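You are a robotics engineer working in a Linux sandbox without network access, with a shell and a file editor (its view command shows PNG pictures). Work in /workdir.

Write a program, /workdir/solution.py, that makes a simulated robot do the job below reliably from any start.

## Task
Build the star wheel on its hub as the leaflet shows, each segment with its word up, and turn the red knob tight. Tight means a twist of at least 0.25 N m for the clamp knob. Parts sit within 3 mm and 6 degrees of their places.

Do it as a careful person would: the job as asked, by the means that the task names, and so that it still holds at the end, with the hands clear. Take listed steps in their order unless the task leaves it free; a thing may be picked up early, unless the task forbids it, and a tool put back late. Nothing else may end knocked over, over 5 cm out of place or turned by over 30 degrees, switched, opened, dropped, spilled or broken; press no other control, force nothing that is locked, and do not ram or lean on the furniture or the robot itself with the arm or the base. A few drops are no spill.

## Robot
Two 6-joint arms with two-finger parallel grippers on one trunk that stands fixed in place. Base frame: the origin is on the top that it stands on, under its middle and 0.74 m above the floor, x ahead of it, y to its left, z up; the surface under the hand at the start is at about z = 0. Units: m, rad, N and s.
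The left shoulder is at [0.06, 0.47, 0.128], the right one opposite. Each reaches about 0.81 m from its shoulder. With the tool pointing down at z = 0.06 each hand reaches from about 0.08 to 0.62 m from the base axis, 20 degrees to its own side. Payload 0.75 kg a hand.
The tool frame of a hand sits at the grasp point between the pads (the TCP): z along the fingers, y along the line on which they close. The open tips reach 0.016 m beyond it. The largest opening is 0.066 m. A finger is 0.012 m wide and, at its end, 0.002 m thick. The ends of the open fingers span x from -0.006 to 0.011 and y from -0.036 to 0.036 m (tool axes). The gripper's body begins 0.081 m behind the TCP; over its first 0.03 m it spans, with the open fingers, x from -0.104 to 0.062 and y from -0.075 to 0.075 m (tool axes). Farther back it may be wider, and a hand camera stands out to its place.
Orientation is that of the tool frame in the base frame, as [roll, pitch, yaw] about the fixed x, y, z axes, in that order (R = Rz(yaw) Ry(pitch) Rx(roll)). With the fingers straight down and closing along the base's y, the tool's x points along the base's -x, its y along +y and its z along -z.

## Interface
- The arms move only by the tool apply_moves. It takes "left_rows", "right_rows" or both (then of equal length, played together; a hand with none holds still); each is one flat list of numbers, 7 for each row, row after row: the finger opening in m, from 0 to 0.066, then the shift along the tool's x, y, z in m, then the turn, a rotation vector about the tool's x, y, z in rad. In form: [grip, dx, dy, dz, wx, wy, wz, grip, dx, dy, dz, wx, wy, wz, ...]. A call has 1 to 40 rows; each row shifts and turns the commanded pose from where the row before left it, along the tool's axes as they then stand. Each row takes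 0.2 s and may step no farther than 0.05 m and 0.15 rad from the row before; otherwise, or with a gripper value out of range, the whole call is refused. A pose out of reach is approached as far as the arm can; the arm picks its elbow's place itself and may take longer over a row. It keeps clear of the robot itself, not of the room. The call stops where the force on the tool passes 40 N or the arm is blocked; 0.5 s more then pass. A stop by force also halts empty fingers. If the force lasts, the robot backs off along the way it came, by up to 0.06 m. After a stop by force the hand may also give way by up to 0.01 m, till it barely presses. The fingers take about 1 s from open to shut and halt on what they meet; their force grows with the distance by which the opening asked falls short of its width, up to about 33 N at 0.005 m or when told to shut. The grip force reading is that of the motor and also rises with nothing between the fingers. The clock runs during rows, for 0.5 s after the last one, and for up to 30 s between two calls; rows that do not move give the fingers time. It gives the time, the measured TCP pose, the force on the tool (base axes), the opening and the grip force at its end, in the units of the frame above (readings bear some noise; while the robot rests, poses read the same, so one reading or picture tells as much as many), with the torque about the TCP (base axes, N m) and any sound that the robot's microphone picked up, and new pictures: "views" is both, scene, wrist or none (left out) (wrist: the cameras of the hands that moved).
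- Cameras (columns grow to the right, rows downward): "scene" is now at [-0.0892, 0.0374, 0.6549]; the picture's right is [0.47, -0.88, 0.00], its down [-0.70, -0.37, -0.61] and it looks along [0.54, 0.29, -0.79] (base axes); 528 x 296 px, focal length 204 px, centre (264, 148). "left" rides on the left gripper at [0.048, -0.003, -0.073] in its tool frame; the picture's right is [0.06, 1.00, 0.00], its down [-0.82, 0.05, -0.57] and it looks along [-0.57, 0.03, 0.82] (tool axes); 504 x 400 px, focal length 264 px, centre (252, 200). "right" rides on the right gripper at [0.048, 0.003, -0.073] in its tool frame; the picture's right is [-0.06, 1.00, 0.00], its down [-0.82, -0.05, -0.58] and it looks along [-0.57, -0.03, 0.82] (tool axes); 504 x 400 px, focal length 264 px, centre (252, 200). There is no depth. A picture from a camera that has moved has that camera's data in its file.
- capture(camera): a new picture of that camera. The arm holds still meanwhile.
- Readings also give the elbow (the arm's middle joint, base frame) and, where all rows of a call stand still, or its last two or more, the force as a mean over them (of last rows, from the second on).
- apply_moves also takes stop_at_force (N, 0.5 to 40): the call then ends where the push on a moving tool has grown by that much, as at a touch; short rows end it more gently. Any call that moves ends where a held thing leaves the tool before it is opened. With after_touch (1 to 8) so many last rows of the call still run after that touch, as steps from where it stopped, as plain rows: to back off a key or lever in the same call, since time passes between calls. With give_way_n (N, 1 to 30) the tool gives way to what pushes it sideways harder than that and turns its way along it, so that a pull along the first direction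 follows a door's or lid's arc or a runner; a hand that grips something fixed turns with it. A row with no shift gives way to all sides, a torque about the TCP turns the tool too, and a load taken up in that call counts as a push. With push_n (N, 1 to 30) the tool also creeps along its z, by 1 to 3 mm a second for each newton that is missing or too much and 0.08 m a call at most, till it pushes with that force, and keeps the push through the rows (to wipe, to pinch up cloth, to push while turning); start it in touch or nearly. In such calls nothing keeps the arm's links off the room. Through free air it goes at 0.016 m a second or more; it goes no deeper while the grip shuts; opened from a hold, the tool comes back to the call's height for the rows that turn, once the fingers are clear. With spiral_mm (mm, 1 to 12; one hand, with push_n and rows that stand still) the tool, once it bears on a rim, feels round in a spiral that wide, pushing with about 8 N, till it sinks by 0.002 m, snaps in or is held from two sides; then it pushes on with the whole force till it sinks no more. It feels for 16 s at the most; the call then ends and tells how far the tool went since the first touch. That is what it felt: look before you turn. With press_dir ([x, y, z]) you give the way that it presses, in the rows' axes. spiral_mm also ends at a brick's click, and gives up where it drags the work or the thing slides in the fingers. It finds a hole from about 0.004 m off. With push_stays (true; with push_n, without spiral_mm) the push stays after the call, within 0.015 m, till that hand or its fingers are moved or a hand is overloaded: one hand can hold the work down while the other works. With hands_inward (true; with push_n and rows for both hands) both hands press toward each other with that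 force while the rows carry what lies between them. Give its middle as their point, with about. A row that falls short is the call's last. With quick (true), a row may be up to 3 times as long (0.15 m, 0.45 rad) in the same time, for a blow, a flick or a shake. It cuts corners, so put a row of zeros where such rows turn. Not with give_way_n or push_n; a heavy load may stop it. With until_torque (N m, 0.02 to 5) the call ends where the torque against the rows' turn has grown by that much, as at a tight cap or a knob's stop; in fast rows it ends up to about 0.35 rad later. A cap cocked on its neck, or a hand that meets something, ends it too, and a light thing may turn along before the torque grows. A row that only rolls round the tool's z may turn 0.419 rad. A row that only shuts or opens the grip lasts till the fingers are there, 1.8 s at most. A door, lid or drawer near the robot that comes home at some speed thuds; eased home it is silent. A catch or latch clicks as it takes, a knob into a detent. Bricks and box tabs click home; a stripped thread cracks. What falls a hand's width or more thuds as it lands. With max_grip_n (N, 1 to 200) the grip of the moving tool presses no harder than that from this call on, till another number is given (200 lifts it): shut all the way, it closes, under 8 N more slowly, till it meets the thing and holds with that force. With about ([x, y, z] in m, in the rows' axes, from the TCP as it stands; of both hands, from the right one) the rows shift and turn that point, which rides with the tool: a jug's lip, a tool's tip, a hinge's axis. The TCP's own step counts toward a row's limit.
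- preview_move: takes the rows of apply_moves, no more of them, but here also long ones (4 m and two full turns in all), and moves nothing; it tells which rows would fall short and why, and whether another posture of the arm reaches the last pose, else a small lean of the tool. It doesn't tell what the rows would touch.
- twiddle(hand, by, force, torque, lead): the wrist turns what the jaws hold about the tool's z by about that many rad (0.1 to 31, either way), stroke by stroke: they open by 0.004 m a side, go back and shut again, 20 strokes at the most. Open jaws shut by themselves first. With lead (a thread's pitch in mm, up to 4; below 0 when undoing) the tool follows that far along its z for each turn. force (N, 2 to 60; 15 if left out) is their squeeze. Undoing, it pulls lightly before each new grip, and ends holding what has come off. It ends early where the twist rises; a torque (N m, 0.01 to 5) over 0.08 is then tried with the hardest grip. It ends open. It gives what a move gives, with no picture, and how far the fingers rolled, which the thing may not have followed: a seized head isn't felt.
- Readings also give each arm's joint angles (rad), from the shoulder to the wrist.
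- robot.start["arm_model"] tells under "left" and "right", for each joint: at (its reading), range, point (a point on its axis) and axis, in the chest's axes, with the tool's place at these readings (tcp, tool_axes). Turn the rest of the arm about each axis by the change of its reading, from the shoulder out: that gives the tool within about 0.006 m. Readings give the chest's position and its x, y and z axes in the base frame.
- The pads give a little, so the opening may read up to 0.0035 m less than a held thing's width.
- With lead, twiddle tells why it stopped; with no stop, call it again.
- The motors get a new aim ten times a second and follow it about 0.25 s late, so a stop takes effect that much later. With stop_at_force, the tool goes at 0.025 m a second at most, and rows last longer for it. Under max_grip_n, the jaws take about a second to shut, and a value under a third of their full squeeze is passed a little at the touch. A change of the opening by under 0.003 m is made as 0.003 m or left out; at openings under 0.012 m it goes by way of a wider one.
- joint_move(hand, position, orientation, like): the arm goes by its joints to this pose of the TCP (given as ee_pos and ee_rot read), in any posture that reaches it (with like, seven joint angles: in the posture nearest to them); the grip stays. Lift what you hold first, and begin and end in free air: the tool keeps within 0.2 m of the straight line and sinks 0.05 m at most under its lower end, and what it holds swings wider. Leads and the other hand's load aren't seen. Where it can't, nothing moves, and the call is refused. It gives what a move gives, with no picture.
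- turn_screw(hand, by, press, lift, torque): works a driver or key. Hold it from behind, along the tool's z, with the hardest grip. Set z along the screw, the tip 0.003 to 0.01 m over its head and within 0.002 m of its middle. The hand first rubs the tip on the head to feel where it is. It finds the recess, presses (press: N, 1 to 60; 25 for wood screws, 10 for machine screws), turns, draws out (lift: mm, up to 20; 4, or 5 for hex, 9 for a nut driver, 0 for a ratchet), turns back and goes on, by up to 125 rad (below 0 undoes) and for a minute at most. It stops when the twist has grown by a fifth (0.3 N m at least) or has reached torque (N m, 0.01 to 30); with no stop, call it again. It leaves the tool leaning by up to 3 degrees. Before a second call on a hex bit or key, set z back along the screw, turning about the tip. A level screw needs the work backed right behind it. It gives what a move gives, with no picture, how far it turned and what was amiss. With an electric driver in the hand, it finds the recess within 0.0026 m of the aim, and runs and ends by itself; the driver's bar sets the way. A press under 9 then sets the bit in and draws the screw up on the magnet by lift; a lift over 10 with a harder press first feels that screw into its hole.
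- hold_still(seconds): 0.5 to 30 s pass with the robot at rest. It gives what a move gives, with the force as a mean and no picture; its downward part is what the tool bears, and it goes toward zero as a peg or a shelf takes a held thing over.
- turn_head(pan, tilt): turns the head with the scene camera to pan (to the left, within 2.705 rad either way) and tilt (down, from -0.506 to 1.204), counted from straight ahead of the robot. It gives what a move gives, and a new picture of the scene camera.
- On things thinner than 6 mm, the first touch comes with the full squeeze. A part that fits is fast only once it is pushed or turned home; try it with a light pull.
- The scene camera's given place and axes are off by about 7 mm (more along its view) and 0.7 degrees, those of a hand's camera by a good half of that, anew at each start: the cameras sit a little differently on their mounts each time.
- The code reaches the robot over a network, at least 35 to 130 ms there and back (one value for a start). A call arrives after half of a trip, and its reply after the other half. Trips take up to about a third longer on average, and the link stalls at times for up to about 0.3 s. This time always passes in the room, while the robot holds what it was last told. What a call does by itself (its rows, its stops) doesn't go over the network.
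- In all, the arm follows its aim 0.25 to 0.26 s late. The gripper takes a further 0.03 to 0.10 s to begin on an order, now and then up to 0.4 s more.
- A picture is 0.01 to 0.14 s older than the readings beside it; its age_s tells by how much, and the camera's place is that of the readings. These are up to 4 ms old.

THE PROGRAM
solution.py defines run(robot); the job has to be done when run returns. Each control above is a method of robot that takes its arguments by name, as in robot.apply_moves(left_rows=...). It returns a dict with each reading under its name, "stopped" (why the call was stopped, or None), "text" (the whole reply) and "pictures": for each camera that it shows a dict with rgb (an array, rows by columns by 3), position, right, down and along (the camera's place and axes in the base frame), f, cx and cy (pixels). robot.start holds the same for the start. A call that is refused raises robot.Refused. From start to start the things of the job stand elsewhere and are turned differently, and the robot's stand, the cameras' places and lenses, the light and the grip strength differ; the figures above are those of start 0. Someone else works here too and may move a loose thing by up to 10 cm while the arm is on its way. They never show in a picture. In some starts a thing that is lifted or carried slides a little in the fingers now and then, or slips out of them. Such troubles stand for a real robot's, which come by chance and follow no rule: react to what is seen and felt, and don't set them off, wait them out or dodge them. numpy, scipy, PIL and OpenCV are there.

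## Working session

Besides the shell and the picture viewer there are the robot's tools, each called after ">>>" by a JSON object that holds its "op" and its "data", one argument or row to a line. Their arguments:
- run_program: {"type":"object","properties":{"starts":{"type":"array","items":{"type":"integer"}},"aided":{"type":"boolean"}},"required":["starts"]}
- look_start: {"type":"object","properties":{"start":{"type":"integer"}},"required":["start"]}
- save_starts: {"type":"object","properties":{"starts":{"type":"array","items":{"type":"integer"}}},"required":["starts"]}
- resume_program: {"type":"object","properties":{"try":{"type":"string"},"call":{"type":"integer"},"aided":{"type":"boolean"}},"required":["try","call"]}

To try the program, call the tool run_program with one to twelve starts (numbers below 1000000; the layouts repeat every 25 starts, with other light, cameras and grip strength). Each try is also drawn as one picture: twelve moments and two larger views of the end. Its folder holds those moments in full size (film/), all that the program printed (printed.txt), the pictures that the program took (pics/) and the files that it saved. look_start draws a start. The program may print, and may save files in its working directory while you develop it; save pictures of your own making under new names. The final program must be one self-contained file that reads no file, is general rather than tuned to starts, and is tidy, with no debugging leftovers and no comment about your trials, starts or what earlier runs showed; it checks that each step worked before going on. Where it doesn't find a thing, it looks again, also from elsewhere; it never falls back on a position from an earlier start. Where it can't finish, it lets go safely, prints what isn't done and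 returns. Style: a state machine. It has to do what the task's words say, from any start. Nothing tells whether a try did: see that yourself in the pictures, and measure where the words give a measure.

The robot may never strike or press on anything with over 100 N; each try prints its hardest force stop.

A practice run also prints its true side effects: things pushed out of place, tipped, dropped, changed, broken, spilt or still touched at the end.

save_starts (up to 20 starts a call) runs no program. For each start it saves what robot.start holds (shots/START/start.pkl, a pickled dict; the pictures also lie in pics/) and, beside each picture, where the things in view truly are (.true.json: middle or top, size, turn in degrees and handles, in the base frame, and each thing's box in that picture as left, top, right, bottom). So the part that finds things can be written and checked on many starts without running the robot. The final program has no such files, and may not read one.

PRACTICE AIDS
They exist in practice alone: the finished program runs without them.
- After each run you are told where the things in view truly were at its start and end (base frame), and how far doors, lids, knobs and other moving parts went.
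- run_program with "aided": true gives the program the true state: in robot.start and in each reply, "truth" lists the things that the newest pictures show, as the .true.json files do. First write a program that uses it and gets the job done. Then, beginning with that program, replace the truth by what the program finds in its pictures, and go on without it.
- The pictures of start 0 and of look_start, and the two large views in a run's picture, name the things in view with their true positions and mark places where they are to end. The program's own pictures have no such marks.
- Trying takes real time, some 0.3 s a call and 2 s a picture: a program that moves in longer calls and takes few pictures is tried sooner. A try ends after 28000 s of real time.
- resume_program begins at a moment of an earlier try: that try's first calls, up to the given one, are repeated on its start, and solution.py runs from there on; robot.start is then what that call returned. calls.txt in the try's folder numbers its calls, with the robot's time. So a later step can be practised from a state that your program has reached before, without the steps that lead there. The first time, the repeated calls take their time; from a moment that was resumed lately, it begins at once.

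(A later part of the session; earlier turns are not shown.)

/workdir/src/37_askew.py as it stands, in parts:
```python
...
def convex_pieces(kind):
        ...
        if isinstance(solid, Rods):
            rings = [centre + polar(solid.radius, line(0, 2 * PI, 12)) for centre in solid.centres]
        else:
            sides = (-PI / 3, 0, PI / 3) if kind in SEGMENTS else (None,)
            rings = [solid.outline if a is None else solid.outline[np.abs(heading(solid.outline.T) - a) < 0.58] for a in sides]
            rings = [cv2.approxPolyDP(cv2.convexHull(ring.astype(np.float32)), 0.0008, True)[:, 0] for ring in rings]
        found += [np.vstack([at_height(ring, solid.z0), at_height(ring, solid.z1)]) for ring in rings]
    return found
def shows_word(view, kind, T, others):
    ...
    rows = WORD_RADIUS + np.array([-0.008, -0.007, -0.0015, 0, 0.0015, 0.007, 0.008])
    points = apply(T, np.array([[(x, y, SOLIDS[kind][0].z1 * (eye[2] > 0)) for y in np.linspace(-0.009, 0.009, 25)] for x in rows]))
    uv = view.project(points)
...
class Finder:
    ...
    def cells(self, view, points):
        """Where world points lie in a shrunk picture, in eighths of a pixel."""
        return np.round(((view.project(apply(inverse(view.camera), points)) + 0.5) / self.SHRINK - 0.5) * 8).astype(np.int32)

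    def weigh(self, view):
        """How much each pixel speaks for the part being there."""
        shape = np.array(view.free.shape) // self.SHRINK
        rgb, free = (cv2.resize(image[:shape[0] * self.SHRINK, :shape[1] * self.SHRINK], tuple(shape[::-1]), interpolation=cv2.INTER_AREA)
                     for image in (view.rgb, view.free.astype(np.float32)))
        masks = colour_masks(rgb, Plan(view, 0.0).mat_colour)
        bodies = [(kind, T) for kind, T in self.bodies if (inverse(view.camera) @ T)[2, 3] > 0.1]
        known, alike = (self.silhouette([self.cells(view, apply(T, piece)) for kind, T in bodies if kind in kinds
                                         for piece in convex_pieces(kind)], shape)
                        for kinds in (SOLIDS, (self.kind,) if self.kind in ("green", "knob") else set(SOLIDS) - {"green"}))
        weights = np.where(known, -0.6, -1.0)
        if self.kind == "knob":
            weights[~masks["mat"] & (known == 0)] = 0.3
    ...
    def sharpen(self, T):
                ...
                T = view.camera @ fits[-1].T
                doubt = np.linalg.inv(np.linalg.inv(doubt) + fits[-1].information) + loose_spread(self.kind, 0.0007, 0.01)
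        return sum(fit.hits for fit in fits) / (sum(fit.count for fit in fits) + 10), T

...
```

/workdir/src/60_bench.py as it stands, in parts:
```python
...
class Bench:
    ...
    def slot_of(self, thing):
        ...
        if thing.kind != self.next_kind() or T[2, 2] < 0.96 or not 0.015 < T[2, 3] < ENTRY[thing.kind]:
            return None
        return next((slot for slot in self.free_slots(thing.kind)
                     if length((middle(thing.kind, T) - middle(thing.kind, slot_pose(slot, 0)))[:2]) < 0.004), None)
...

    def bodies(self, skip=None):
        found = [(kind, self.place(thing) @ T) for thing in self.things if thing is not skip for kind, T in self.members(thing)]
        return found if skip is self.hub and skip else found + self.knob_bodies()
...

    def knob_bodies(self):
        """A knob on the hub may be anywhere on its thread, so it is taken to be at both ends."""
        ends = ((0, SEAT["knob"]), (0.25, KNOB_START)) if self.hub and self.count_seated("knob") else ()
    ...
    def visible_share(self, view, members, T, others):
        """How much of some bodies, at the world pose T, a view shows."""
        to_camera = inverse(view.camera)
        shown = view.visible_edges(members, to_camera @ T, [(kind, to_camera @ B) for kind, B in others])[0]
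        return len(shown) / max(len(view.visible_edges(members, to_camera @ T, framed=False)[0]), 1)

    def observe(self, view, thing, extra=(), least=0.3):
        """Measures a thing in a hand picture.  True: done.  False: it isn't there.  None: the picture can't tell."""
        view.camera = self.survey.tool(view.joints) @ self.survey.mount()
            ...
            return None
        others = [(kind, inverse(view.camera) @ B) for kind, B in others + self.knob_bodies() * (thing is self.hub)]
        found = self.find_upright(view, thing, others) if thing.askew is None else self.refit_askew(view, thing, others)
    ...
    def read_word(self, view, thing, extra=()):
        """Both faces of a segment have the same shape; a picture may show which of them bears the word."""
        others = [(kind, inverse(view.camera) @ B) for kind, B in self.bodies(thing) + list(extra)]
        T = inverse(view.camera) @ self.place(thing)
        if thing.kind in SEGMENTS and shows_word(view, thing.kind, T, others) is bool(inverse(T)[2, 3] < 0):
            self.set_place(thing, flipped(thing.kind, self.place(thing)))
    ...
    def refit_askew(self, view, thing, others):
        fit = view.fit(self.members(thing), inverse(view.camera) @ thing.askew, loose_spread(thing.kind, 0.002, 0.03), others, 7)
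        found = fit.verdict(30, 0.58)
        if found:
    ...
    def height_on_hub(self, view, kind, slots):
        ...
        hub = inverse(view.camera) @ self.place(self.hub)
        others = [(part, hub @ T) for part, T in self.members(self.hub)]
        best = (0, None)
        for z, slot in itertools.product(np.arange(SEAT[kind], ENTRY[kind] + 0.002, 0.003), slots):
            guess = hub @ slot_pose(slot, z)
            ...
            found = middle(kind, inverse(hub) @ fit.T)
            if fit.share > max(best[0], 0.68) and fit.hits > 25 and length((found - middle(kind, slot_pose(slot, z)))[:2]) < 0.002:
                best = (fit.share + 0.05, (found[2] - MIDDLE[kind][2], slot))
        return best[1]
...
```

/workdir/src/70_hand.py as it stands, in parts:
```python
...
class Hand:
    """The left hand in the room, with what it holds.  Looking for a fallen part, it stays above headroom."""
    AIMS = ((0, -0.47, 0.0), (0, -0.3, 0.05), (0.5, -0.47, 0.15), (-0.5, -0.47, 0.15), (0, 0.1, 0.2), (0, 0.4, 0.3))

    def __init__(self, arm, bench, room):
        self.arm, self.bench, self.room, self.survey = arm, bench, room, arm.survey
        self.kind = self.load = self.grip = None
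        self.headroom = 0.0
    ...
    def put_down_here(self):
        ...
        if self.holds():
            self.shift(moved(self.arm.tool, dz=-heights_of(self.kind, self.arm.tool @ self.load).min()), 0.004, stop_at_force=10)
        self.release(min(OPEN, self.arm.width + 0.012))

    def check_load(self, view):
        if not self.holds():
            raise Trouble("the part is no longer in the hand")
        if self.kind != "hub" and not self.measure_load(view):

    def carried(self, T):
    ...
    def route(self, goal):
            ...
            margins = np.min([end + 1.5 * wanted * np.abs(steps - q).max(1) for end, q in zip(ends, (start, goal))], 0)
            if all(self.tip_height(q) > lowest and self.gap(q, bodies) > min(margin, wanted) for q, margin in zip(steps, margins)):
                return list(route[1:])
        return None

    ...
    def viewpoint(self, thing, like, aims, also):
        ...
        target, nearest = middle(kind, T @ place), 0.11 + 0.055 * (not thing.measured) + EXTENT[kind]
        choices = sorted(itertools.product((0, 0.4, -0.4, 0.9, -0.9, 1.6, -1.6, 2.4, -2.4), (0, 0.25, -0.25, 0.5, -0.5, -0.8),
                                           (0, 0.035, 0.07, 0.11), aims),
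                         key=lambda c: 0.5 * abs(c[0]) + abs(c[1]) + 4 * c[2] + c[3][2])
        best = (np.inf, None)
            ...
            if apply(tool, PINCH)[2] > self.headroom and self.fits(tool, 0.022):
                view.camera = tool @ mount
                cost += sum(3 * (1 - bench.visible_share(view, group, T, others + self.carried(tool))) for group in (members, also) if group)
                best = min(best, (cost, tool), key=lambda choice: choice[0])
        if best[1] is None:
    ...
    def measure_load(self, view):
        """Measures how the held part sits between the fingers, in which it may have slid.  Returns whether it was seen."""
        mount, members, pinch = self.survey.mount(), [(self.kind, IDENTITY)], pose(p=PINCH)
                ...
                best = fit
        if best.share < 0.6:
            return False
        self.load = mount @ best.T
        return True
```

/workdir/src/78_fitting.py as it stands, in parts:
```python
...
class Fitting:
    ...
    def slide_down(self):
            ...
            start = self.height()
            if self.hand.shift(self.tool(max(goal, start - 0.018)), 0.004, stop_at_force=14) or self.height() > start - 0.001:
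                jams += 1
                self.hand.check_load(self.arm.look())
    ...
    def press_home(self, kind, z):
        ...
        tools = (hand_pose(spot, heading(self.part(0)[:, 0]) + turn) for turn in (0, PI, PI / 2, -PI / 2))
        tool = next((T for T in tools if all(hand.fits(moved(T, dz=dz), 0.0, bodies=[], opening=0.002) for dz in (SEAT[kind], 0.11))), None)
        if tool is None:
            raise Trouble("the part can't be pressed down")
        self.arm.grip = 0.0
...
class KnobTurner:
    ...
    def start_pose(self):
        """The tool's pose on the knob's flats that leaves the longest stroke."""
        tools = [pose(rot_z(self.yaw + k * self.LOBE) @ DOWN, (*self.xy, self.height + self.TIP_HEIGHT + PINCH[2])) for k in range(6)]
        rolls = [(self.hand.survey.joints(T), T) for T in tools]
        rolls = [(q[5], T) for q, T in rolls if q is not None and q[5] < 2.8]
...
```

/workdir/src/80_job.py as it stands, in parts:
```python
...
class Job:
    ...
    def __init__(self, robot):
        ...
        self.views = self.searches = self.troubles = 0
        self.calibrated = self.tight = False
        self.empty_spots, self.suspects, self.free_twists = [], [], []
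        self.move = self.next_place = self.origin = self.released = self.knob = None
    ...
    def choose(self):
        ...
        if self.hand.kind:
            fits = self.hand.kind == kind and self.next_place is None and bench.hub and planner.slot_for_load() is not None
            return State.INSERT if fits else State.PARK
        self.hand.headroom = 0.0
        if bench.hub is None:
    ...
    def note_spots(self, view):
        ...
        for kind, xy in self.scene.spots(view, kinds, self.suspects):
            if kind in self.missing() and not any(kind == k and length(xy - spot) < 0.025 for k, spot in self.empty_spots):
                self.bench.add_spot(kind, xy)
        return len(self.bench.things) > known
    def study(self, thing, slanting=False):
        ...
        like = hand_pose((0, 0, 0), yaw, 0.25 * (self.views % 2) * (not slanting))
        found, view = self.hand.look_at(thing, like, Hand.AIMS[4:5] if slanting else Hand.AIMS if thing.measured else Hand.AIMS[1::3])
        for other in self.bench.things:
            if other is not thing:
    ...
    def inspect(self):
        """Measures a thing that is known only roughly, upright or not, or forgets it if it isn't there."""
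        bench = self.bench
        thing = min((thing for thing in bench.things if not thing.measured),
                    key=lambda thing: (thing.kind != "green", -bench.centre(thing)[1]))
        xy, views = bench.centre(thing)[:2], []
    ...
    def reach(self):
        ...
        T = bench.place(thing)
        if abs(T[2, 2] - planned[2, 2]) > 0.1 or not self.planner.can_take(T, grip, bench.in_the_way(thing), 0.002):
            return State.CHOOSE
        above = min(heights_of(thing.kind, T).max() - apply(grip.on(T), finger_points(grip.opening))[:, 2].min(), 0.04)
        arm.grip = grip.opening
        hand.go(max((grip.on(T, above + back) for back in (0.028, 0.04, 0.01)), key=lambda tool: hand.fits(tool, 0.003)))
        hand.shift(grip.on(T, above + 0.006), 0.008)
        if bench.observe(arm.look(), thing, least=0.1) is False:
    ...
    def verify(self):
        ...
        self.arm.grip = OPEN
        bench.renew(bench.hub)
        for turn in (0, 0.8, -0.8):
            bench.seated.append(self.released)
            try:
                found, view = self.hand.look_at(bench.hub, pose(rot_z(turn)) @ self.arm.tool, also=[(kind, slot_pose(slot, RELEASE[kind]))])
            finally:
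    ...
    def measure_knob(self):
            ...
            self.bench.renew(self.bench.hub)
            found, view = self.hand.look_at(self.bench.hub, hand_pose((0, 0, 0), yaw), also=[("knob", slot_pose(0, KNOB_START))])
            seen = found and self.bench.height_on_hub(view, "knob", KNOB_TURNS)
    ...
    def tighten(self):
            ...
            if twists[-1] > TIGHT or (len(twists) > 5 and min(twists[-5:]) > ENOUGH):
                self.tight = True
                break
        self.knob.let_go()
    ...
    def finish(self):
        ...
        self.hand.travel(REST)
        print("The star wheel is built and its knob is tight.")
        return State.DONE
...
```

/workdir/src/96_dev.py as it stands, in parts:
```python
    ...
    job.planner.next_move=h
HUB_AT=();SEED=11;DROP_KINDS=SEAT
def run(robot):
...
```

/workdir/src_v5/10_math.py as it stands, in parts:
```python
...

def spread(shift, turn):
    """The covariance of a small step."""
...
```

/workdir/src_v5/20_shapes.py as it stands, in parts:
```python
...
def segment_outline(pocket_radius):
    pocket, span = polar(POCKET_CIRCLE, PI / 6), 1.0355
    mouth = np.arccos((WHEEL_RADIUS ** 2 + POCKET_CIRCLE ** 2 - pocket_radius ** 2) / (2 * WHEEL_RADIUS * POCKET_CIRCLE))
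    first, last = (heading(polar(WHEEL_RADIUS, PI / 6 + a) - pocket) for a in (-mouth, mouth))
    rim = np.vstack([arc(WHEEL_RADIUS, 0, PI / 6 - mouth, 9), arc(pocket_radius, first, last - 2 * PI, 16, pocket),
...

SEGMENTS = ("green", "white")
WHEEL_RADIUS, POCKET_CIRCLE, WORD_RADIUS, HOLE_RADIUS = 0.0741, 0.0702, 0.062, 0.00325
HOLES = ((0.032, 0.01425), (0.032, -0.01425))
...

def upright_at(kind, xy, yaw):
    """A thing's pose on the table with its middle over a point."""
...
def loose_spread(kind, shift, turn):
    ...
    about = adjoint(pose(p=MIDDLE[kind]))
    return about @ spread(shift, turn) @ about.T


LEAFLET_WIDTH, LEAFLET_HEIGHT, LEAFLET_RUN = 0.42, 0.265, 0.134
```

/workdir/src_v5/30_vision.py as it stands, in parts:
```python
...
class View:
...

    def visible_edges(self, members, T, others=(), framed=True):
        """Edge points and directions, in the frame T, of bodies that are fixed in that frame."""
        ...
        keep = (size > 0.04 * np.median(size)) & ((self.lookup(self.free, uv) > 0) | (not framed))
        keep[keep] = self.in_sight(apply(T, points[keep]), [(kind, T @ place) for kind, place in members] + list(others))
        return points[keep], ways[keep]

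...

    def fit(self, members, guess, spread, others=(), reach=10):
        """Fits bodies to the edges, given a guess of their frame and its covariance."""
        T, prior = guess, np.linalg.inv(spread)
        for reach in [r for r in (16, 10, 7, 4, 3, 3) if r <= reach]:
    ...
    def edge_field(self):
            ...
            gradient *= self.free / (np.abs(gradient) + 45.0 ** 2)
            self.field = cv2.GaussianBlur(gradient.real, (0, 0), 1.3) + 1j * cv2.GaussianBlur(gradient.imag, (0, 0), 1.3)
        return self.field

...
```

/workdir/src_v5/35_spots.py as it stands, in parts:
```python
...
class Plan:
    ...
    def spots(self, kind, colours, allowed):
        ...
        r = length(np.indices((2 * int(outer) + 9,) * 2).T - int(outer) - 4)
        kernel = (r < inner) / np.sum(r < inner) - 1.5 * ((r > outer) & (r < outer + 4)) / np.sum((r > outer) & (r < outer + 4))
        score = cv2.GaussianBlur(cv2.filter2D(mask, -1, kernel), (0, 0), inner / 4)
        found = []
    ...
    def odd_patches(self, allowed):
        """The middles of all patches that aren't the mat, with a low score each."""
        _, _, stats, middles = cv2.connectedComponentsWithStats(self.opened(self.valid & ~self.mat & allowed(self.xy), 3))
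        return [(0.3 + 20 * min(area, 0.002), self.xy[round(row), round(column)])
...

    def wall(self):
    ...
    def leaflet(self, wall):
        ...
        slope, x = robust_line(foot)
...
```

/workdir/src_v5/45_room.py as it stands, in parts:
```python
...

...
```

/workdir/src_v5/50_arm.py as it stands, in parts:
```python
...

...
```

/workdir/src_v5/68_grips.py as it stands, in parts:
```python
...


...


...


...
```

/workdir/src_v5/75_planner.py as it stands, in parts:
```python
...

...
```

```bash
cd /workdir && cat > tools/tidy1.py <<'EOF'
import sys;sys.path.insert(0,'/workdir/tools')
from ed import *
f='10_math.py'
sub(f,'''def spread(shift, turn):''','''def spread(shift, turn):''')
f='20_shapes.py'
sub(f,'''    mouth = np.arccos((WHEEL_RADIUS ** 2 + POCKET_CIRCLE ** 2 - pocket_radius ** 2) / (2 * WHEEL_RADIUS * POCKET_CIRCLE))
''','''    squares = WHEEL_RADIUS ** 2 + POCKET_CIRCLE ** 2 - pocket_radius ** 2
    mouth = np.arccos(squares / (2 * WHEEL_RADIUS * POCKET_CIRCLE))
''')
sub(f,'''SEGMENTS = ("green", "white")
''','''LEAFLET_WIDTH, LEAFLET_HEIGHT, LEAFLET_RUN = 0.42, 0.265, 0.134
SEGMENTS = ("green", "white")
''')
sub(f,'''    return about @ spread(shift, turn) @ about.T


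LEAFLET_WIDTH, LEAFLET_HEIGHT, LEAFLET_RUN = 0.42, 0.265, 0.134
''','''    return about @ spread(shift, turn) @ about.T
''')
f='30_vision.py'
sub(f,'''        keep[keep] = self.in_sight(apply(T, points[keep]), [(kind, T @ place) for kind, place in members] + list(others))
''','''        keep[keep] = self.in_sight(apply(T, points[keep]), placed(T, members) + list(others))
''')
sub('20_shapes.py','''def upright_at(kind, xy, yaw):''','''def placed(T, bodies):
    """Carries bodies, given as (kind, pose), from the frame T into the frame that T is given in."""
    return [(kind, T @ place) for kind, place in bodies]


def upright_at(kind, xy, yaw):''')
sub(f,'''            self.field = cv2.GaussianBlur(gradient.real, (0, 0), 1.3) + 1j * cv2.GaussianBlur(gradient.imag, (0, 0), 1.3)
''','''            real, imaginary = (cv2.GaussianBlur(part, (0, 0), 1.3) for part in (gradient.real, gradient.imag))
            self.field = real + 1j * imaginary
''')
sub(f,'''    def fit(self, members, guess, spread, others=(), reach=10):''','''    def fit(self, members, guess, doubt, others=(), reach=10):''')
sub(f,'''np.linalg.inv(spread)''','''np.linalg.inv(doubt)''')
sub(f,'''    def visible_edges(self,''','''    def from_here(self, bodies):
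        """Carries bodies from the base frame into the camera's."""
        return placed(inverse(self.camera), bodies)

    def visible_edges(self,''')
f='35_spots.py'
sub(f,'''        kernel = (r < inner) / np.sum(r < inner) - 1.5 * ((r > outer) & (r < outer + 4)) / np.sum((r > outer) & (r < outer + 4))
''','''        disc, ring = r < inner, (r > outer) & (r < outer + 4)
        kernel = disc / disc.sum() - 1.5 * ring / ring.sum()
''')
between(f,'''        _, _, stats, middles = cv2''','''
    def wall''','''        odd = self.opened(self.valid & ~self.mat & allowed(self.xy), 3)
        _, _, stats, middles = cv2.connectedComponentsWithStats(odd)
        areas = stats[1:, cv2.CC_STAT_AREA] * self.CELL ** 2
        return [(0.3 + 20 * min(area, 0.002), self.xy[round(row), round(column)])
                for (column, row), area in zip(middles[1:], areas) if area > 0.0003]
''')
sub(f,'''        foot = np.array([xy[np.argmax(column)][::-1] for xy, column in zip(self.xy.swapaxes(0, 1), paper.T) if column.any()])
''','''        foot = np.array([xy[np.argmax(column)][::-1] for xy, column in zip(self.xy.swapaxes(0, 1), paper.T)
                         if column.any()])
''')
f='37_askew.py'
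between(f,'''            sides = (-PI / 3, 0, PI / 3) if kind''','''        found += [np.vstack''','''            rings = [solid.outline]
            if kind in SEGMENTS:
                rings = [solid.outline[np.abs(heading(solid.outline.T) - a) < 0.58] for a in (-PI / 3, 0, PI / 3)]
            rings = [cv2.approxPolyDP(cv2.convexHull(ring.astype(np.float32)), 0.0008, True)[:, 0] for ring in rings]
''')
between(f,'''    points = apply(T, np.array([[(x, y''','''        return None
    red''','''    face = SOLIDS[kind][0].z1 * (eye[2] > 0)
    points = apply(T, np.array([[(x, y, face) for y in np.linspace(-0.009, 0.009, 25)] for x in rows]))
    uv = view.project(points)
    shown = view.lookup(view.free, uv).all() and view.in_sight(points.reshape(-1, 3), others).all()
    if not shown or abs(eye[2]) < 0.5 * length(eye):
''')
sub(f,'''        return np.round(((view.project(apply(inverse(view.camera), points)) + 0.5) / self.SHRINK - 0.5) * 8).astype(np.int32)
''','''        uv = view.project(apply(inverse(view.camera), points))
        return np.round(((uv + 0.5) / self.SHRINK - 0.5) * 8).astype(np.int32)
''')
between(f,'''        shape = np.array(view.free.shape) // self.SHRINK''','''        weights = np.where(known''','''        shape = np.array(view.free.shape) // self.SHRINK
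        height, width = shape * self.SHRINK
        rgb, free = (cv2.resize(image[:height, :width], tuple(shape[::-1]), interpolation=cv2.INTER_AREA)
                     for image in (view.rgb, view.free.astype(np.float32)))
        masks = colour_masks(rgb, Plan(view, 0.0).mat_colour)
        bodies = [(kind, T) for kind, T in self.bodies if (inverse(view.camera) @ T)[2, 3] > 0.1]
        same_colour = {self.kind} if self.kind in ("green", "knob") else set(SOLIDS) - {"green"}
        known, alike = (self.silhouette([self.cells(view, apply(T, piece)) for kind, T in bodies if kind in kinds
                                         for piece in convex_pieces(kind)], shape) for kinds in (SOLIDS, same_colour))
''')
between(f,'''                to_camera = inverse(view.camera)
                others''','''        return sum(fit.hits''','''                guess = inverse(view.camera) @ T
                fits.append(view.fit([(self.kind, IDENTITY)], guess, doubt, view.from_here(self.bodies), reach))
                T = view.camera @ fits[-1].T
                doubt = np.linalg.inv(np.linalg.inv(doubt) + fits[-1].information)
                doubt += loose_spread(self.kind, 0.0007, 0.01)
''')
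f='40_world.py'
sub(f,'''        for _ in range(rounds):''','''        for done in range(rounds):''')
sub(f,'''settled = age > 0 or _ > 0''','''settled = age > 0 or done > 0''')
f='45_room.py'
sub(f,'''        ring = solid.outline[::4] if isinstance(solid, Prism) else solid.centres[0] + polar(solid.radius, line(0, 2 * PI, 12))
''','''        ring = solid.outline[::4] if isinstance(solid, Prism) else arc(solid.radius, 0, 2 * PI, 12, solid.centres[0])
''')
sub('37_askew.py','''centre + polar(solid.radius, line(0, 2 * PI, 12))''','''arc(solid.radius, 0, 2 * PI, 12, centre)''')
between(f,'''        heights = (points[:, 2] - radii''','''        forearm =''','''        heights = points[:, 2] - radii - OTHER_SIDE_HEIGHT * (points[:, 1] < OTHER_SIDE)
        lowest = heights[:None if floor else len(HAND_BALLS)].min()
        corner, sideways = arm_corner(q), 0.04 * axes[1]
        elbow_points = np.array([p + side * sideways for p in (corner, places[2]) for side in (1, -1)])
        elbow = self.furniture_distance(elbow_points) - 0.022
''')
sub(f,'''min(gaps.min(), heights.min(), 4''','''min(gaps.min(), lowest, 4''')
f='50_arm.py'
sub(f,'''            n = int(max(length(sizes[:, :3]).max() / 0.044, length(sizes[:, 3:]).max() / 0.135, np.abs(turn).max() / 0.14) / pace) + 1
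            steps += list(np.linspace(steps[-1], q, n + 1)[1:])
''','''            rows = max(length(sizes[:, :3]).max() / self.ROW_SHIFT, length(sizes[:, 3:]).max() / self.ROW_TURN,
                       np.abs(turn).max() / self.ROW_JOINT_TURN)
            steps += list(np.linspace(steps[-1], q, int(rows / pace) + 2)[1:])
''')
sub(f,'''    STIFFNESS = np.array([92.0, 200.0, 225.0, 50.0, 83.0, 22.0])
''','''    STIFFNESS = np.array([92.0, 200.0, 225.0, 50.0, 83.0, 22.0])
    ROW_SHIFT, ROW_TURN, ROW_JOINT_TURN = 0.044, 0.135, 0.14
''')
sub(f,'''            outline = [front, back, heel + 0.2 * (heel - back), heel + (side * 600, 80), ridge + (side * 600, -10), ridge]
            outline = [np.round(outline).astype(np.int32)]
''','''            beyond = [heel + (side * 600, 80), ridge + (side * 600, -10)]
            outline = [np.round([front, back, heel + 0.2 * (heel - back), *beyond, ridge]).astype(np.int32)]
''')
f='60_bench.py'
between(f,'''        found = [(kind, self.place(thing) @ T) for thing in self.things''','''
    def knob_bodies''','''        found = [body for thing in self.things if thing is not skip for body in self.bodies_of(thing)]
        return found if skip is self.hub and skip else found + self.knob_bodies()

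    def in_the_way(self, thing):
        """What the fingers have to keep clear of to take a thing."""
        return self.bodies(thing) + self.bodies_of(thing)[1:] + self.knob_bodies()
''')
sub(f,'''    def bodies(self, skip=None):''','''    def bodies_of(self, thing):
        return placed(self.place(thing), self.members(thing))

    def bodies(self, skip=None):''')
between(f,'''        to_camera = inverse(view.camera)
        shown''','''
    def observe''','''        seen = inverse(view.camera) @ T
        shown = view.visible_edges(members, seen, view.from_here(others))[0]
        return len(shown) / max(len(view.visible_edges(members, seen, framed=False)[0]), 1)
''')
sub(f,'''[(kind, inverse(view.camera) @ B) for kind, B in others + self.knob_bodies() * (thing is self.hub)]''','''view.from_here(others + self.knob_bodies() * (thing is self.hub))''')
between(f,'''        others = [(kind, inverse(view.camera) @ B) for kind, B in self.bodies(thing)''','''        if thing.kind in SEGMENTS and''','''        T, others = inverse(view.camera) @ self.place(thing), view.from_here(self.bodies(thing) + list(extra))
''')
sub(f,'''        fit = view.fit(self.members(thing), inverse(view.camera) @ thing.askew, loose_spread(thing.kind, 0.002, 0.03), others, 7)
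''','''        doubt = loose_spread(thing.kind, 0.002, 0.03)
        fit = view.fit(self.members(thing), inverse(view.camera) @ thing.askew, doubt, others, 7)
''')
sub(f,'''        others = [(part, hub @ T) for part, T in self.members(self.hub)]
        best = (0, None)
''','''        others, best = placed(hub, self.members(self.hub)), (0, None)
''')
sub(f,'''            if fit.share > max(best[0], 0.68) and fit.hits > 25 and length((found - middle(kind, slot_pose(slot, z)))[:2]) < 0.002:
''','''            aside = length((found - middle(kind, slot_pose(slot, z)))[:2])
            if fit.share > max(best[0], 0.68) and fit.hits > 25 and aside < 0.002:
''')
f='65_scene.py'
between(f,'''        for a, b, radius in ((SHOULDER''','''            view.cover(np.vstack([a''','''        links = ((SHOULDER * (1, 1, 0.3), SHOULDER, 0.05), (SHOULDER, corner, 0.022), (corner, places[2], 0.033),
                 (places[2], places[3], 0.033))
        for a, b, radius in links:
''')
between(f,'''        for kind, T in [(kind, bench.place(thing) @ T)''','''            view.cover(apply(T, body_points(kind)), 3)''','''        for kind, T in [body for thing in bench.things if thing.measured for body in bench.bodies_of(thing)] + carried:
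''')
f='68_grips.py'
sub(f,'''    pitches = (0, 10, -10, 20, -20) + (() if for_fitting else (30, -30, 40, -40, 50, -50))
    found = []
    for (point, yaw, width, opening, cost), pitch, roll in itertools.product(pinches, np.radians(pitches), (0, 0.1, -0.1, 0.2, -0.2)):
''','''    pitches = np.radians((0, 10, -10, 20, -20) + (() if for_fitting else (30, -30, 40, -40, 50, -50)))
    rolls, found = (0, 0.1, -0.1, 0.2, -0.2), []
    for (point, yaw, width, opening, cost), pitch, roll in itertools.product(pinches, pitches, rolls):
''')
between(f,'''        return [((0.0325, 0, 0.014), x''','''

def disorder''','''        return [((0.0325, 0, 0.014), x, 0.027, 0.044, 0), ((0.0342, 0, 0.014), y, 0.0608, OPEN, 0.1),
                ((0.033, 0, 0.014), z, 0.028, 0.046, 0)]
    if kind == "knob":
        return [((0, 0, height), across, width, OPEN, cost) for across in around
                for height, width, cost in ((0.0285, 0.04, 0), (0.0024, 0.0578, 0.2))]
    if kind == "hub":
        return [((0, 0, 0.06), across, 0.016, 0.03, 0) for across in around]
    half = SOLIDS[kind][0].z1 / 2
    wings = [(wing_middle(kind, side, half), rot_z(side * PI / 3) @ y, WING[kind], WING[kind] + 0.016, 0.3)
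             for side in (1, -1)]
    faces = [((*xy, half), z, 2 * half, 0.03, 0.2) for xy in ((0.058, 0), (0.024, 0), (0.034, 0.04), (0.034, -0.04))]
    return [((TOOTH_RADIUS, 0, half), y, *TOOTH[kind], 0)] + wings + faces
''')
sub(f,'''    return (apply(tool, HAND_BALLS[:, :3])[:, 2] - HAND_BALLS[:, 3]).min() > 0.008 and apply(tool, finger_points(opening))[:, 2].min() > 0.0015
''','''    body = apply(tool, HAND_BALLS[:, :3])[:, 2] - HAND_BALLS[:, 3]
    return body.min() > 0.008 and apply(tool, finger_points(opening))[:, 2].min() > 0.0015
''')
sub(f,'''    return sorted((disorder(kind, tool @ load) + 0.3 * abs(lean[1]), *lean) for lean, tool in tools if above_table(tool, opening))
''','''    return sorted((disorder(kind, tool @ load) + 0.3 * abs(lean[1]), *lean) for lean, tool in tools
                  if above_table(tool, opening))
''')
sub(f,'''    up, found = T[2, :3], []
''','''    up, backs, found = T[2, :3], np.arange(0, 0.05, 0.004)[:, None, None], []
''')
sub(f,''' + np.arange(0, 0.05, 0.004)[:, None, None] * away''',''' + backs * away''')
sub(f,'''                    found.append(Grip(tool, width - 2 * squeeze, opening, cost + left + 0.3 * abs(pitch) + slope + 30 * (0.008 - depth), away))
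''','''                    total = cost + left + 0.3 * abs(pitch) + slope + 30 * (0.008 - depth)
                    found.append(Grip(tool, width - 2 * squeeze, opening, total, away))
''')
f='70_hand.py'
sub(f,'''            self.shift(moved(self.arm.tool, dz=-heights_of(self.kind, self.arm.tool @ self.load).min()), 0.004, stop_at_force=10)
''','''            height = heights_of(self.kind, self.arm.tool @ self.load).min()
            self.shift(moved(self.arm.tool, dz=-height), 0.004, stop_at_force=10)
''')
sub(f,'''    def check_load(self, view):
''','''    def check_load(self, view):
        """The jaws' opening tells whether the part is still held, and the picture how it sits."""
''')
sub(f,'''        if self.kind != "hub" and not self.measure_load(view):
''','''        if self.kind != "hub":
            self.measure_load(view)
''')
sub(f,'''            if all(self.tip_height(q) > lowest and self.gap(q, bodies) > min(margin, wanted) for q, margin in zip(steps, margins)):
''','''            if all(self.tip_height(q) > lowest and self.gap(q, bodies) > min(margin, wanted)
                   for q, margin in zip(steps, margins)):
''')
between(f,'''        choices = sorted(itertools.product((0, 0.4''','''                         key=lambda c''','''        choices = sorted(itertools.product(self.TURNS, self.PITCHES, self.FARTHER, aims),
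''')
sub(f,'''(0, 0.1, 0.2), (0, 0.4, 0.3))
''','''(0, 0.1, 0.2), (0, 0.4, 0.3))
    ROUGH_AIMS, SLANTING_AIMS = AIMS[1::3], AIMS[4:5]
    TURNS, PITCHES = (0, 0.4, -0.4, 0.9, -0.9, 1.6, -1.6, 2.4, -2.4), (0, 0.25, -0.25, 0.5, -0.5, -0.8)
    FARTHER = (0, 0.035, 0.07, 0.11)
''')
sub(f,'''stays above headroom."""''','''stays above headroom.
    An aim is the place in the hand camera's picture at which a thing is to show, and its cost."""''')
sub(f,'''                view.camera = tool @ mount
                cost += sum(3 * (1 - bench.visible_share(view, group, T, others + self.carried(tool))) for group in (members, also) if group)
''','''                view.camera, hiding = tool @ mount, others + self.carried(tool)
                cost += sum(3 * (1 - bench.visible_share(view, group, T, hiding)) for group in (members, also) if group)
''')
sub(f,'''may have slid.  Returns whether it was seen."""''','''may have slid."""''')
sub(f,'''        if best.share < 0.6:
            return False
        self.load = mount @ best.T
        return True
''','''        if best.share >= 0.6:
            self.load = mount @ best.T
''')
f='75_planner.py'
sub(f,'''"white": SEAT["white"] + 0.001, "knob": KNOB_START}''','''"white": SEAT["white"] + 0.001,
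           "knob": KNOB_START}''')
between(f,'''        return all(self.hand.fits(grip.on(T, back), margin''','''
    def can_seat''','''        options = {"bodies": bodies, "opening": grip.opening + wider, "floor": False, "loaded": False}
        return all(self.hand.fits(grip.on(T, back), margin, **options) for back in (0, 0.05, 0.025))
''')
between(f,'''        wheel, loose = [(part''','''        return all(self.hand.fits(hub @''','''        wheel, loose = placed(hub, self.bench.members_of("hub")), self.bench.bodies(self.bench.hub)
        seated = hub @ slot_pose(slot, RELEASE[kind])
        empty = {"opening": self.fitting[kind][0].width + SLACK[kind], "loaded": False}
''')
sub(f,'''        tools = (hand_pose(hub[:3, 3] + z * UP, heading(hub[:3, 3] - SHOULDER) + a) for z in (0.135, 0.083) for a in np.linspace(-2.4, 2.4, 7))
''','''        yaws = heading(hub[:3, 3] - SHOULDER) + np.linspace(-2.4, 2.4, 7)
        tools = (hand_pose(hub[:3, 3] + z * UP, yaw) for z in (0.135, 0.083) for yaw in yaws)
''')
sub(f,'''                if thing.cost(grip) < best.cost and self.can_take(self.bench.place(thing), grip, self.bench.in_the_way(thing)):
''','''                if thing.cost(grip) < best.cost and self.can_take_where_it_is(thing, grip):
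''')
sub(f,'''    def can_seat(self,''','''    def can_take_where_it_is(self, thing, grip, margin=MARGIN):
        return self.can_take(self.bench.place(thing), grip, self.bench.in_the_way(thing), margin)

    def can_seat(self,''')
between(f,'''        rolls = [abs(self.hand.survey''','''
    def free_places''','''        rolls = [self.hand.survey.joints(hub @ slot_pose(slot, RELEASE[kind]) @ tool)[5] for slot in slots]
        return slots[np.argmin(np.abs(np.array(rolls) - self.hand.arm.q[5]))] if slots else None
''')
between(f,'''            points = np.vstack([points] + [at''','''        xy = start[:2] + shifts''','''            points = np.vstack([points] + [at_height(arc(WHEEL_RADIUS, 0, 2 * PI, 24), z) for z in (0.022, 0.05)])
            steps, turns = np.arange(-10, 11) * 0.015, (0, 0.25, -0.25, 0.45, -0.45)
        else:
            steps, turns = np.arange(-20, 21) * 0.02, np.arange(-8, 9) * PI / 8 if turning else [0]
        shifts = np.array(list(itertools.product(steps, steps, turns)))
''')
sub(f,'''        return all(self.room.distance(points + t * (goal - start)[:3, 3], bodies).min() > least for t in np.linspace(0, 1, 12))
''','''        shifts = np.linspace(0, 1, 12)[:, None] * (goal - start)[:3, 3]
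        return all(self.room.distance(points + shift, bodies).min() > least for shift in shifts)
''')
between(f,'''        T, bodies = self.bench.place(thing), self.bench.in_the_way(thing)''','''
    def fetching_plan''','''        usable = (grip for grip in sorted(choices, key=thing.cost) if self.can_take_where_it_is(thing, grip, margin))
        return list(itertools.islice(usable, 6))
''')
sub(f,'''        return next((Move(thing.cost(grip), thing, grip, upright_under(thing.kind, thing.askew)) for grip in usable), NO_MOVE)
''','''        place = upright_under(thing.kind, thing.askew)
        return next((Move(thing.cost(grip), thing, grip, place) for grip in usable), NO_MOVE)
''')
between(f,'''        goals = [goal for goal in goals if middle''','''
    def clearing_plan''','''        least_y = min(0.02, middle(kind, T)[1])
        goals = [goal for goal in goals if middle(kind, goal)[1] > least_y and self.can_slide(kind, T, goal, bodies)]
        goals.sort(key=merit, reverse=True)
        usable = self.usable_grips(thing, drags(kind, T))
        return next((Move(thing.cost(grip) + self.LAST_RESORT, thing, grip, goal) for goal in goals for grip in usable
                     if self.can_take(goal, grip, bodies)), NO_MOVE)
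''')
sub(f,'''        bench = self.bench
        for thing in sorted((thing for thing in bench.things if thing.askew is not None), key=lambda thing: -bench.centre(thing)[2]):
''','''        """Things that lie askew come first, then a hub that stands badly, then the parts of the kind that is due."""
        bench = self.bench
        askew = [thing for thing in bench.things if thing.askew is not None]
        for thing in sorted(askew, key=lambda thing: -bench.centre(thing)[2]):
''')
between(f,'''            good = itertools.islice(self.good_places''','''            yield from''','''            good = self.good_places(hand.kind, near, bodies) if self.bench.hub or hand.kind == "hub" else ()
            free = self.free_places(hand.kind, near, bodies)
            places = itertools.chain(itertools.islice(good, 150), itertools.islice(free, 1000))
''')
sub(f,'''        spots = np.array([SHOULDER[:2] + polar(r, a) for r in np.arange(0.24, 0.47, 0.02) for a in np.arange(-1.4, 0.2, 0.05)])
''','''        spots = np.vstack([SHOULDER[:2] + polar(r, np.arange(-1.4, 0.2, 0.05)) for r in np.arange(0.24, 0.47, 0.02)])
''')
sub(f,'''        for (_, *lean), turn, xy in itertools.product(leans(hand.kind, hand.load, OPEN), (PI / 2, -PI / 2, 1.0, -1.0, 2.1, -2.1), spots):
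''','''        turns = (PI / 2, -PI / 2, 1.0, -1.0, 2.1, -2.1)
        for (_, *lean), turn, xy in itertools.product(leans(hand.kind, hand.load, OPEN), turns, spots):
''')
f='78_fitting.py'
sub(f,'''            if self.hand.shift(self.tool(max(goal, start - 0.018)), 0.004, stop_at_force=14) or self.height() > start - 0.001:
''','''            stop = self.hand.shift(self.tool(max(goal, start - 0.018)), 0.004, stop_at_force=14)
            if stop or self.height() > start - 0.001:
''')
sub(f,'''        tool = next((T for T in tools if all(hand.fits(moved(T, dz=dz), 0.0, bodies=[], opening=0.002) for dz in (SEAT[kind], 0.11))), None)
''','''        tool = next((T for T in tools if all(hand.fits(moved(T, dz=dz), 0.0, bodies=[], opening=0.002)
                                             for dz in (SEAT[kind], 0.11))), None)
''')
sub(f,'''        tools = [pose(rot_z(self.yaw + k * self.LOBE) @ DOWN, (*self.xy, self.height + self.TIP_HEIGHT + PINCH[2])) for k in range(6)]
''','''        place = (*self.xy, self.height + self.TIP_HEIGHT + PINCH[2])
        tools = [pose(rot_z(self.yaw + k * self.LOBE) @ DOWN, place) for k in range(6)]
''')
f='80_job.py'
sub(f,'''            fits = self.hand.kind == kind and self.next_place is None and bench.hub and planner.slot_for_load() is not None
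            return State.INSERT if fits else State.PARK
''','''            due = self.hand.kind == kind and self.next_place is None and bench.hub
            return State.INSERT if due and planner.slot_for_load() is not None else State.PARK
''')
sub(f,'''            if kind in self.missing() and not any(kind == k and length(xy - spot) < 0.025 for k, spot in self.empty_spots):
''','''            ruled_out = any(kind == other and length(xy - spot) < 0.025 for other, spot in self.empty_spots)
            if kind in self.missing() and not ruled_out:
''')
sub(f,'''        found, view = self.hand.look_at(thing, like, Hand.AIMS[4:5] if slanting else Hand.AIMS if thing.measured else Hand.AIMS[1::3])
''','''        aims = Hand.SLANTING_AIMS if slanting else Hand.AIMS if thing.measured else Hand.ROUGH_AIMS
        found, view = self.hand.look_at(thing, like, aims)
''')
sub(f,'''not self.planner.can_take(T, grip, bench.in_the_way(thing), 0.002):''','''not self.planner.can_take_where_it_is(thing, grip, 0.002):''')
sub(f,'''        above = min(heights_of(thing.kind, T).max() - apply(grip.on(T), finger_points(grip.opening))[:, 2].min(), 0.04)
''','''        above = min(heights_of(thing.kind, T).max() - apply(grip.on(T), finger_points(grip.opening))[:, 2].min(), 0.04)
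''')
sub(f,'''        hand.go(max((grip.on(T, above + back) for back in (0.028, 0.04, 0.01)), key=lambda tool: hand.fits(tool, 0.003)))
''','''        hovers = [grip.on(T, above + back) for back in (0.028, 0.04, 0.01)]
        hand.go(max(hovers, key=lambda tool: hand.fits(tool, 0.003)))
''')
sub(f,'''        bench.renew(bench.hub)
        for turn in (0, 0.8, -0.8):
''','''        bench.renew(bench.hub)
        part = [(kind, slot_pose(slot, RELEASE[kind]))]
        for turn in (0, 0.8, -0.8):
''')
sub(f,'''also=[(kind, slot_pose(slot, RELEASE[kind]))])''','''also=part)''')
sub(f,'''        for turn in (0, 0.8, -0.8):
            yaw = heading(self.bench''','''        knob = [("knob", slot_pose(0, KNOB_START))]
        for turn in (0, 0.8, -0.8):
            yaw = heading(self.bench''')
sub(f,'''also=[("knob", slot_pose(0, KNOB_START))])''','''also=knob)''')
sub(f,'''        self.calibrated = self.tight = False
''','''        self.calibrated, self.tight, self.twist = False, False, 0.0
''')
sub(f,'''                self.tight = True
''','''                self.tight, self.twist = True, twists[-1]
''')
sub(f,'''print("The star wheel is built and its knob is tight.")''','''print(f"The star wheel is built and its knob is tight ({self.twist:.2f} N m).")''')
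EOF
python3 tools/tidy1.py
cat > mk.sh <<'EOF'
#!/bin/sh
cd /workdir
python3 - "$1" <<'PY'
import glob,re,sys
files=sorted(glob.glob('src/[1-8]*.py' if sys.argv[1]=='final' else 'src/[1-9]*.py'))
open('solution.py','w').write('\n\n\n'.join(open(f).read().strip('\n') for f in files)+'\n')
PY
python3 -m py_compile solution.py && wc -l solution.py
EOF
./mk.sh final; awk 'length>120 {print FNR": "$0}' solution.py
python3 - <<'EOF'
import ast,re
s=open('/workdir/solution.py').read();t=ast.parse(s)
names=set()
for n in ast.walk(t):
    if isinstance(n,(ast.FunctionDef,ast.ClassDef)): names.add(n.name)
    if isinstance(n,ast.Name) and isinstance(n.ctx,ast.Store) and n.id.isupper(): names.add(n.id)
    if isinstance(n,ast.Attribute) and isinstance(n.ctx,ast.Store): names.add(n.attr)
print('unused',[n for n in sorted(names) if len(re.findall(r'\b'+n+r'\b',s))<2])
for fn in ast.walk(t):
    if isinstance(fn,ast.FunctionDef):
        st={n.id for n in ast.walk(fn) if isinstance(n,ast.Name) and isinstance(n.ctx,ast.Store)}|{a.arg for a in fn.args.args}
        ld={n.id for n in ast.walk(fn) if isinstance(n,ast.Name) and isinstance(n.ctx,ast.Load)}
        u=st-ld-{'_','self'}
        if u: print(fn.name,u)
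EOF
grep -n -P '\n\n\n\n' solution.py | head -2; python3 -c "
s=open('/workdir/solution.py').read();print(s.count('\n\n\n\n'))"
```

```text
2384 solution.py
unused ['choose', 'finish', 'give_up', 'insert', 'inspect', 'prepare', 'recover', 'screw', 'search', 'tighten', 'verify']
0
```

```bash
cd /workdir && ./mk.sh && cp solution.py /tmp/dev_new.py && sed 's/^HUB_AT=()/HUB_AT=(2,5,8)/' solution.py > /tmp/dev_hub.py && cat > tools/t51.py <<'EOF'
import sys,io,contextlib;sys.path.insert(0,'/workdir/tools')
from replay import *
b=io.StringIO()
with contextlib.redirect_stdout(b): G,job,L=replay(sys.argv[1],10**6,file=sys.argv[2])
o=b.getvalue().split('\n')
print(sys.argv[1],'calls',len(G['LOG']),'of',len(L),[l for l in o if 'differ' in l or 'DIV' in l][:4],G['BRIEF'][-1:], [x for x in G['BRIEF'] if 'BUG' in x])
EOF
(python3 tools/t51.py 031_start1118 /tmp/dev_hub.py & python3 tools/t51.py 031_start1111 /tmp/dev_hub.py; wait)
grep -l "askew \[" runs/030_*/trace.txt; grep -c located runs/030_*/trace.txt
```

```text
2494 solution.py
031_start1111 calls 582 of 582 [] ['582: The star wheel is built and its knob is tight (0.40 N m).'] []
031_start1118 calls 680 of 680 ['rows differ 497', 'rows differ 503'] ['680: The star wheel is built and its knob is tight (0.46 N m).'] []
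runs/030_start1012/trace.txt
runs/030_start1000/trace.txt:0
runs/030_start1003/trace.txt:0
runs/030_start1005/trace.txt:0
runs/030_start1007/trace.txt:0
runs/030_start1008/trace.txt:0
runs/030_start1010/trace.txt:0
runs/030_start1012/trace.txt:3
runs/030_start1016/trace.txt:0
runs/030_start1017/trace.txt:0
runs/030_start1019/trace.txt:0
runs/030_start1020/trace.txt:0
runs/030_start1023/trace.txt:1
```

```bash
cd /workdir && cat src_v5/[1-9]*.py | sed 's/^HUB_AT=(2,5,8)/HUB_AT=()/' > /tmp/dev_old.py && (python3 tools/t51.py 031_start1118 runs/031_start1118/solution.py 2>&1 | tail -1 ; python3 tools/t51.py 031_start1118 /workdir/runs/031_start1118/solution.py 2>&1 | tail -1 & python3 tools/t51.py 030_start1012 /tmp/dev_old.py; wait; python3 tools/t51.py 030_start1012 /tmp/dev_new.py)
```

```text
FileNotFoundError: [Errno 2] No such file or directory: 'runs/031_start1118/solution.py'
030_start1012 calls 531 of 711 ['rows differ 516', 'rows differ 517', 'rows differ 518', 'rows differ 519'] ['341: GRASP: lifting was stopped'] []
031_start1118 calls 680 of 680 ['rows differ 497', 'rows differ 503'] ['680: The star wheel is built and its knob is tight.'] []
030_start1012 calls 531 of 711 ['rows differ 516', 'rows differ 517', 'rows differ 518', 'rows differ 519'] ['341: GRASP: lifting was stopped'] []
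```

```bash
cd /workdir && ./mk.sh final && cp solution.py final_v1.py && rm -rf src_v6 && cp -r src src_v6 && grep -c "pickle\|open(" solution.py
```

```text
2384 solution.py
0
```

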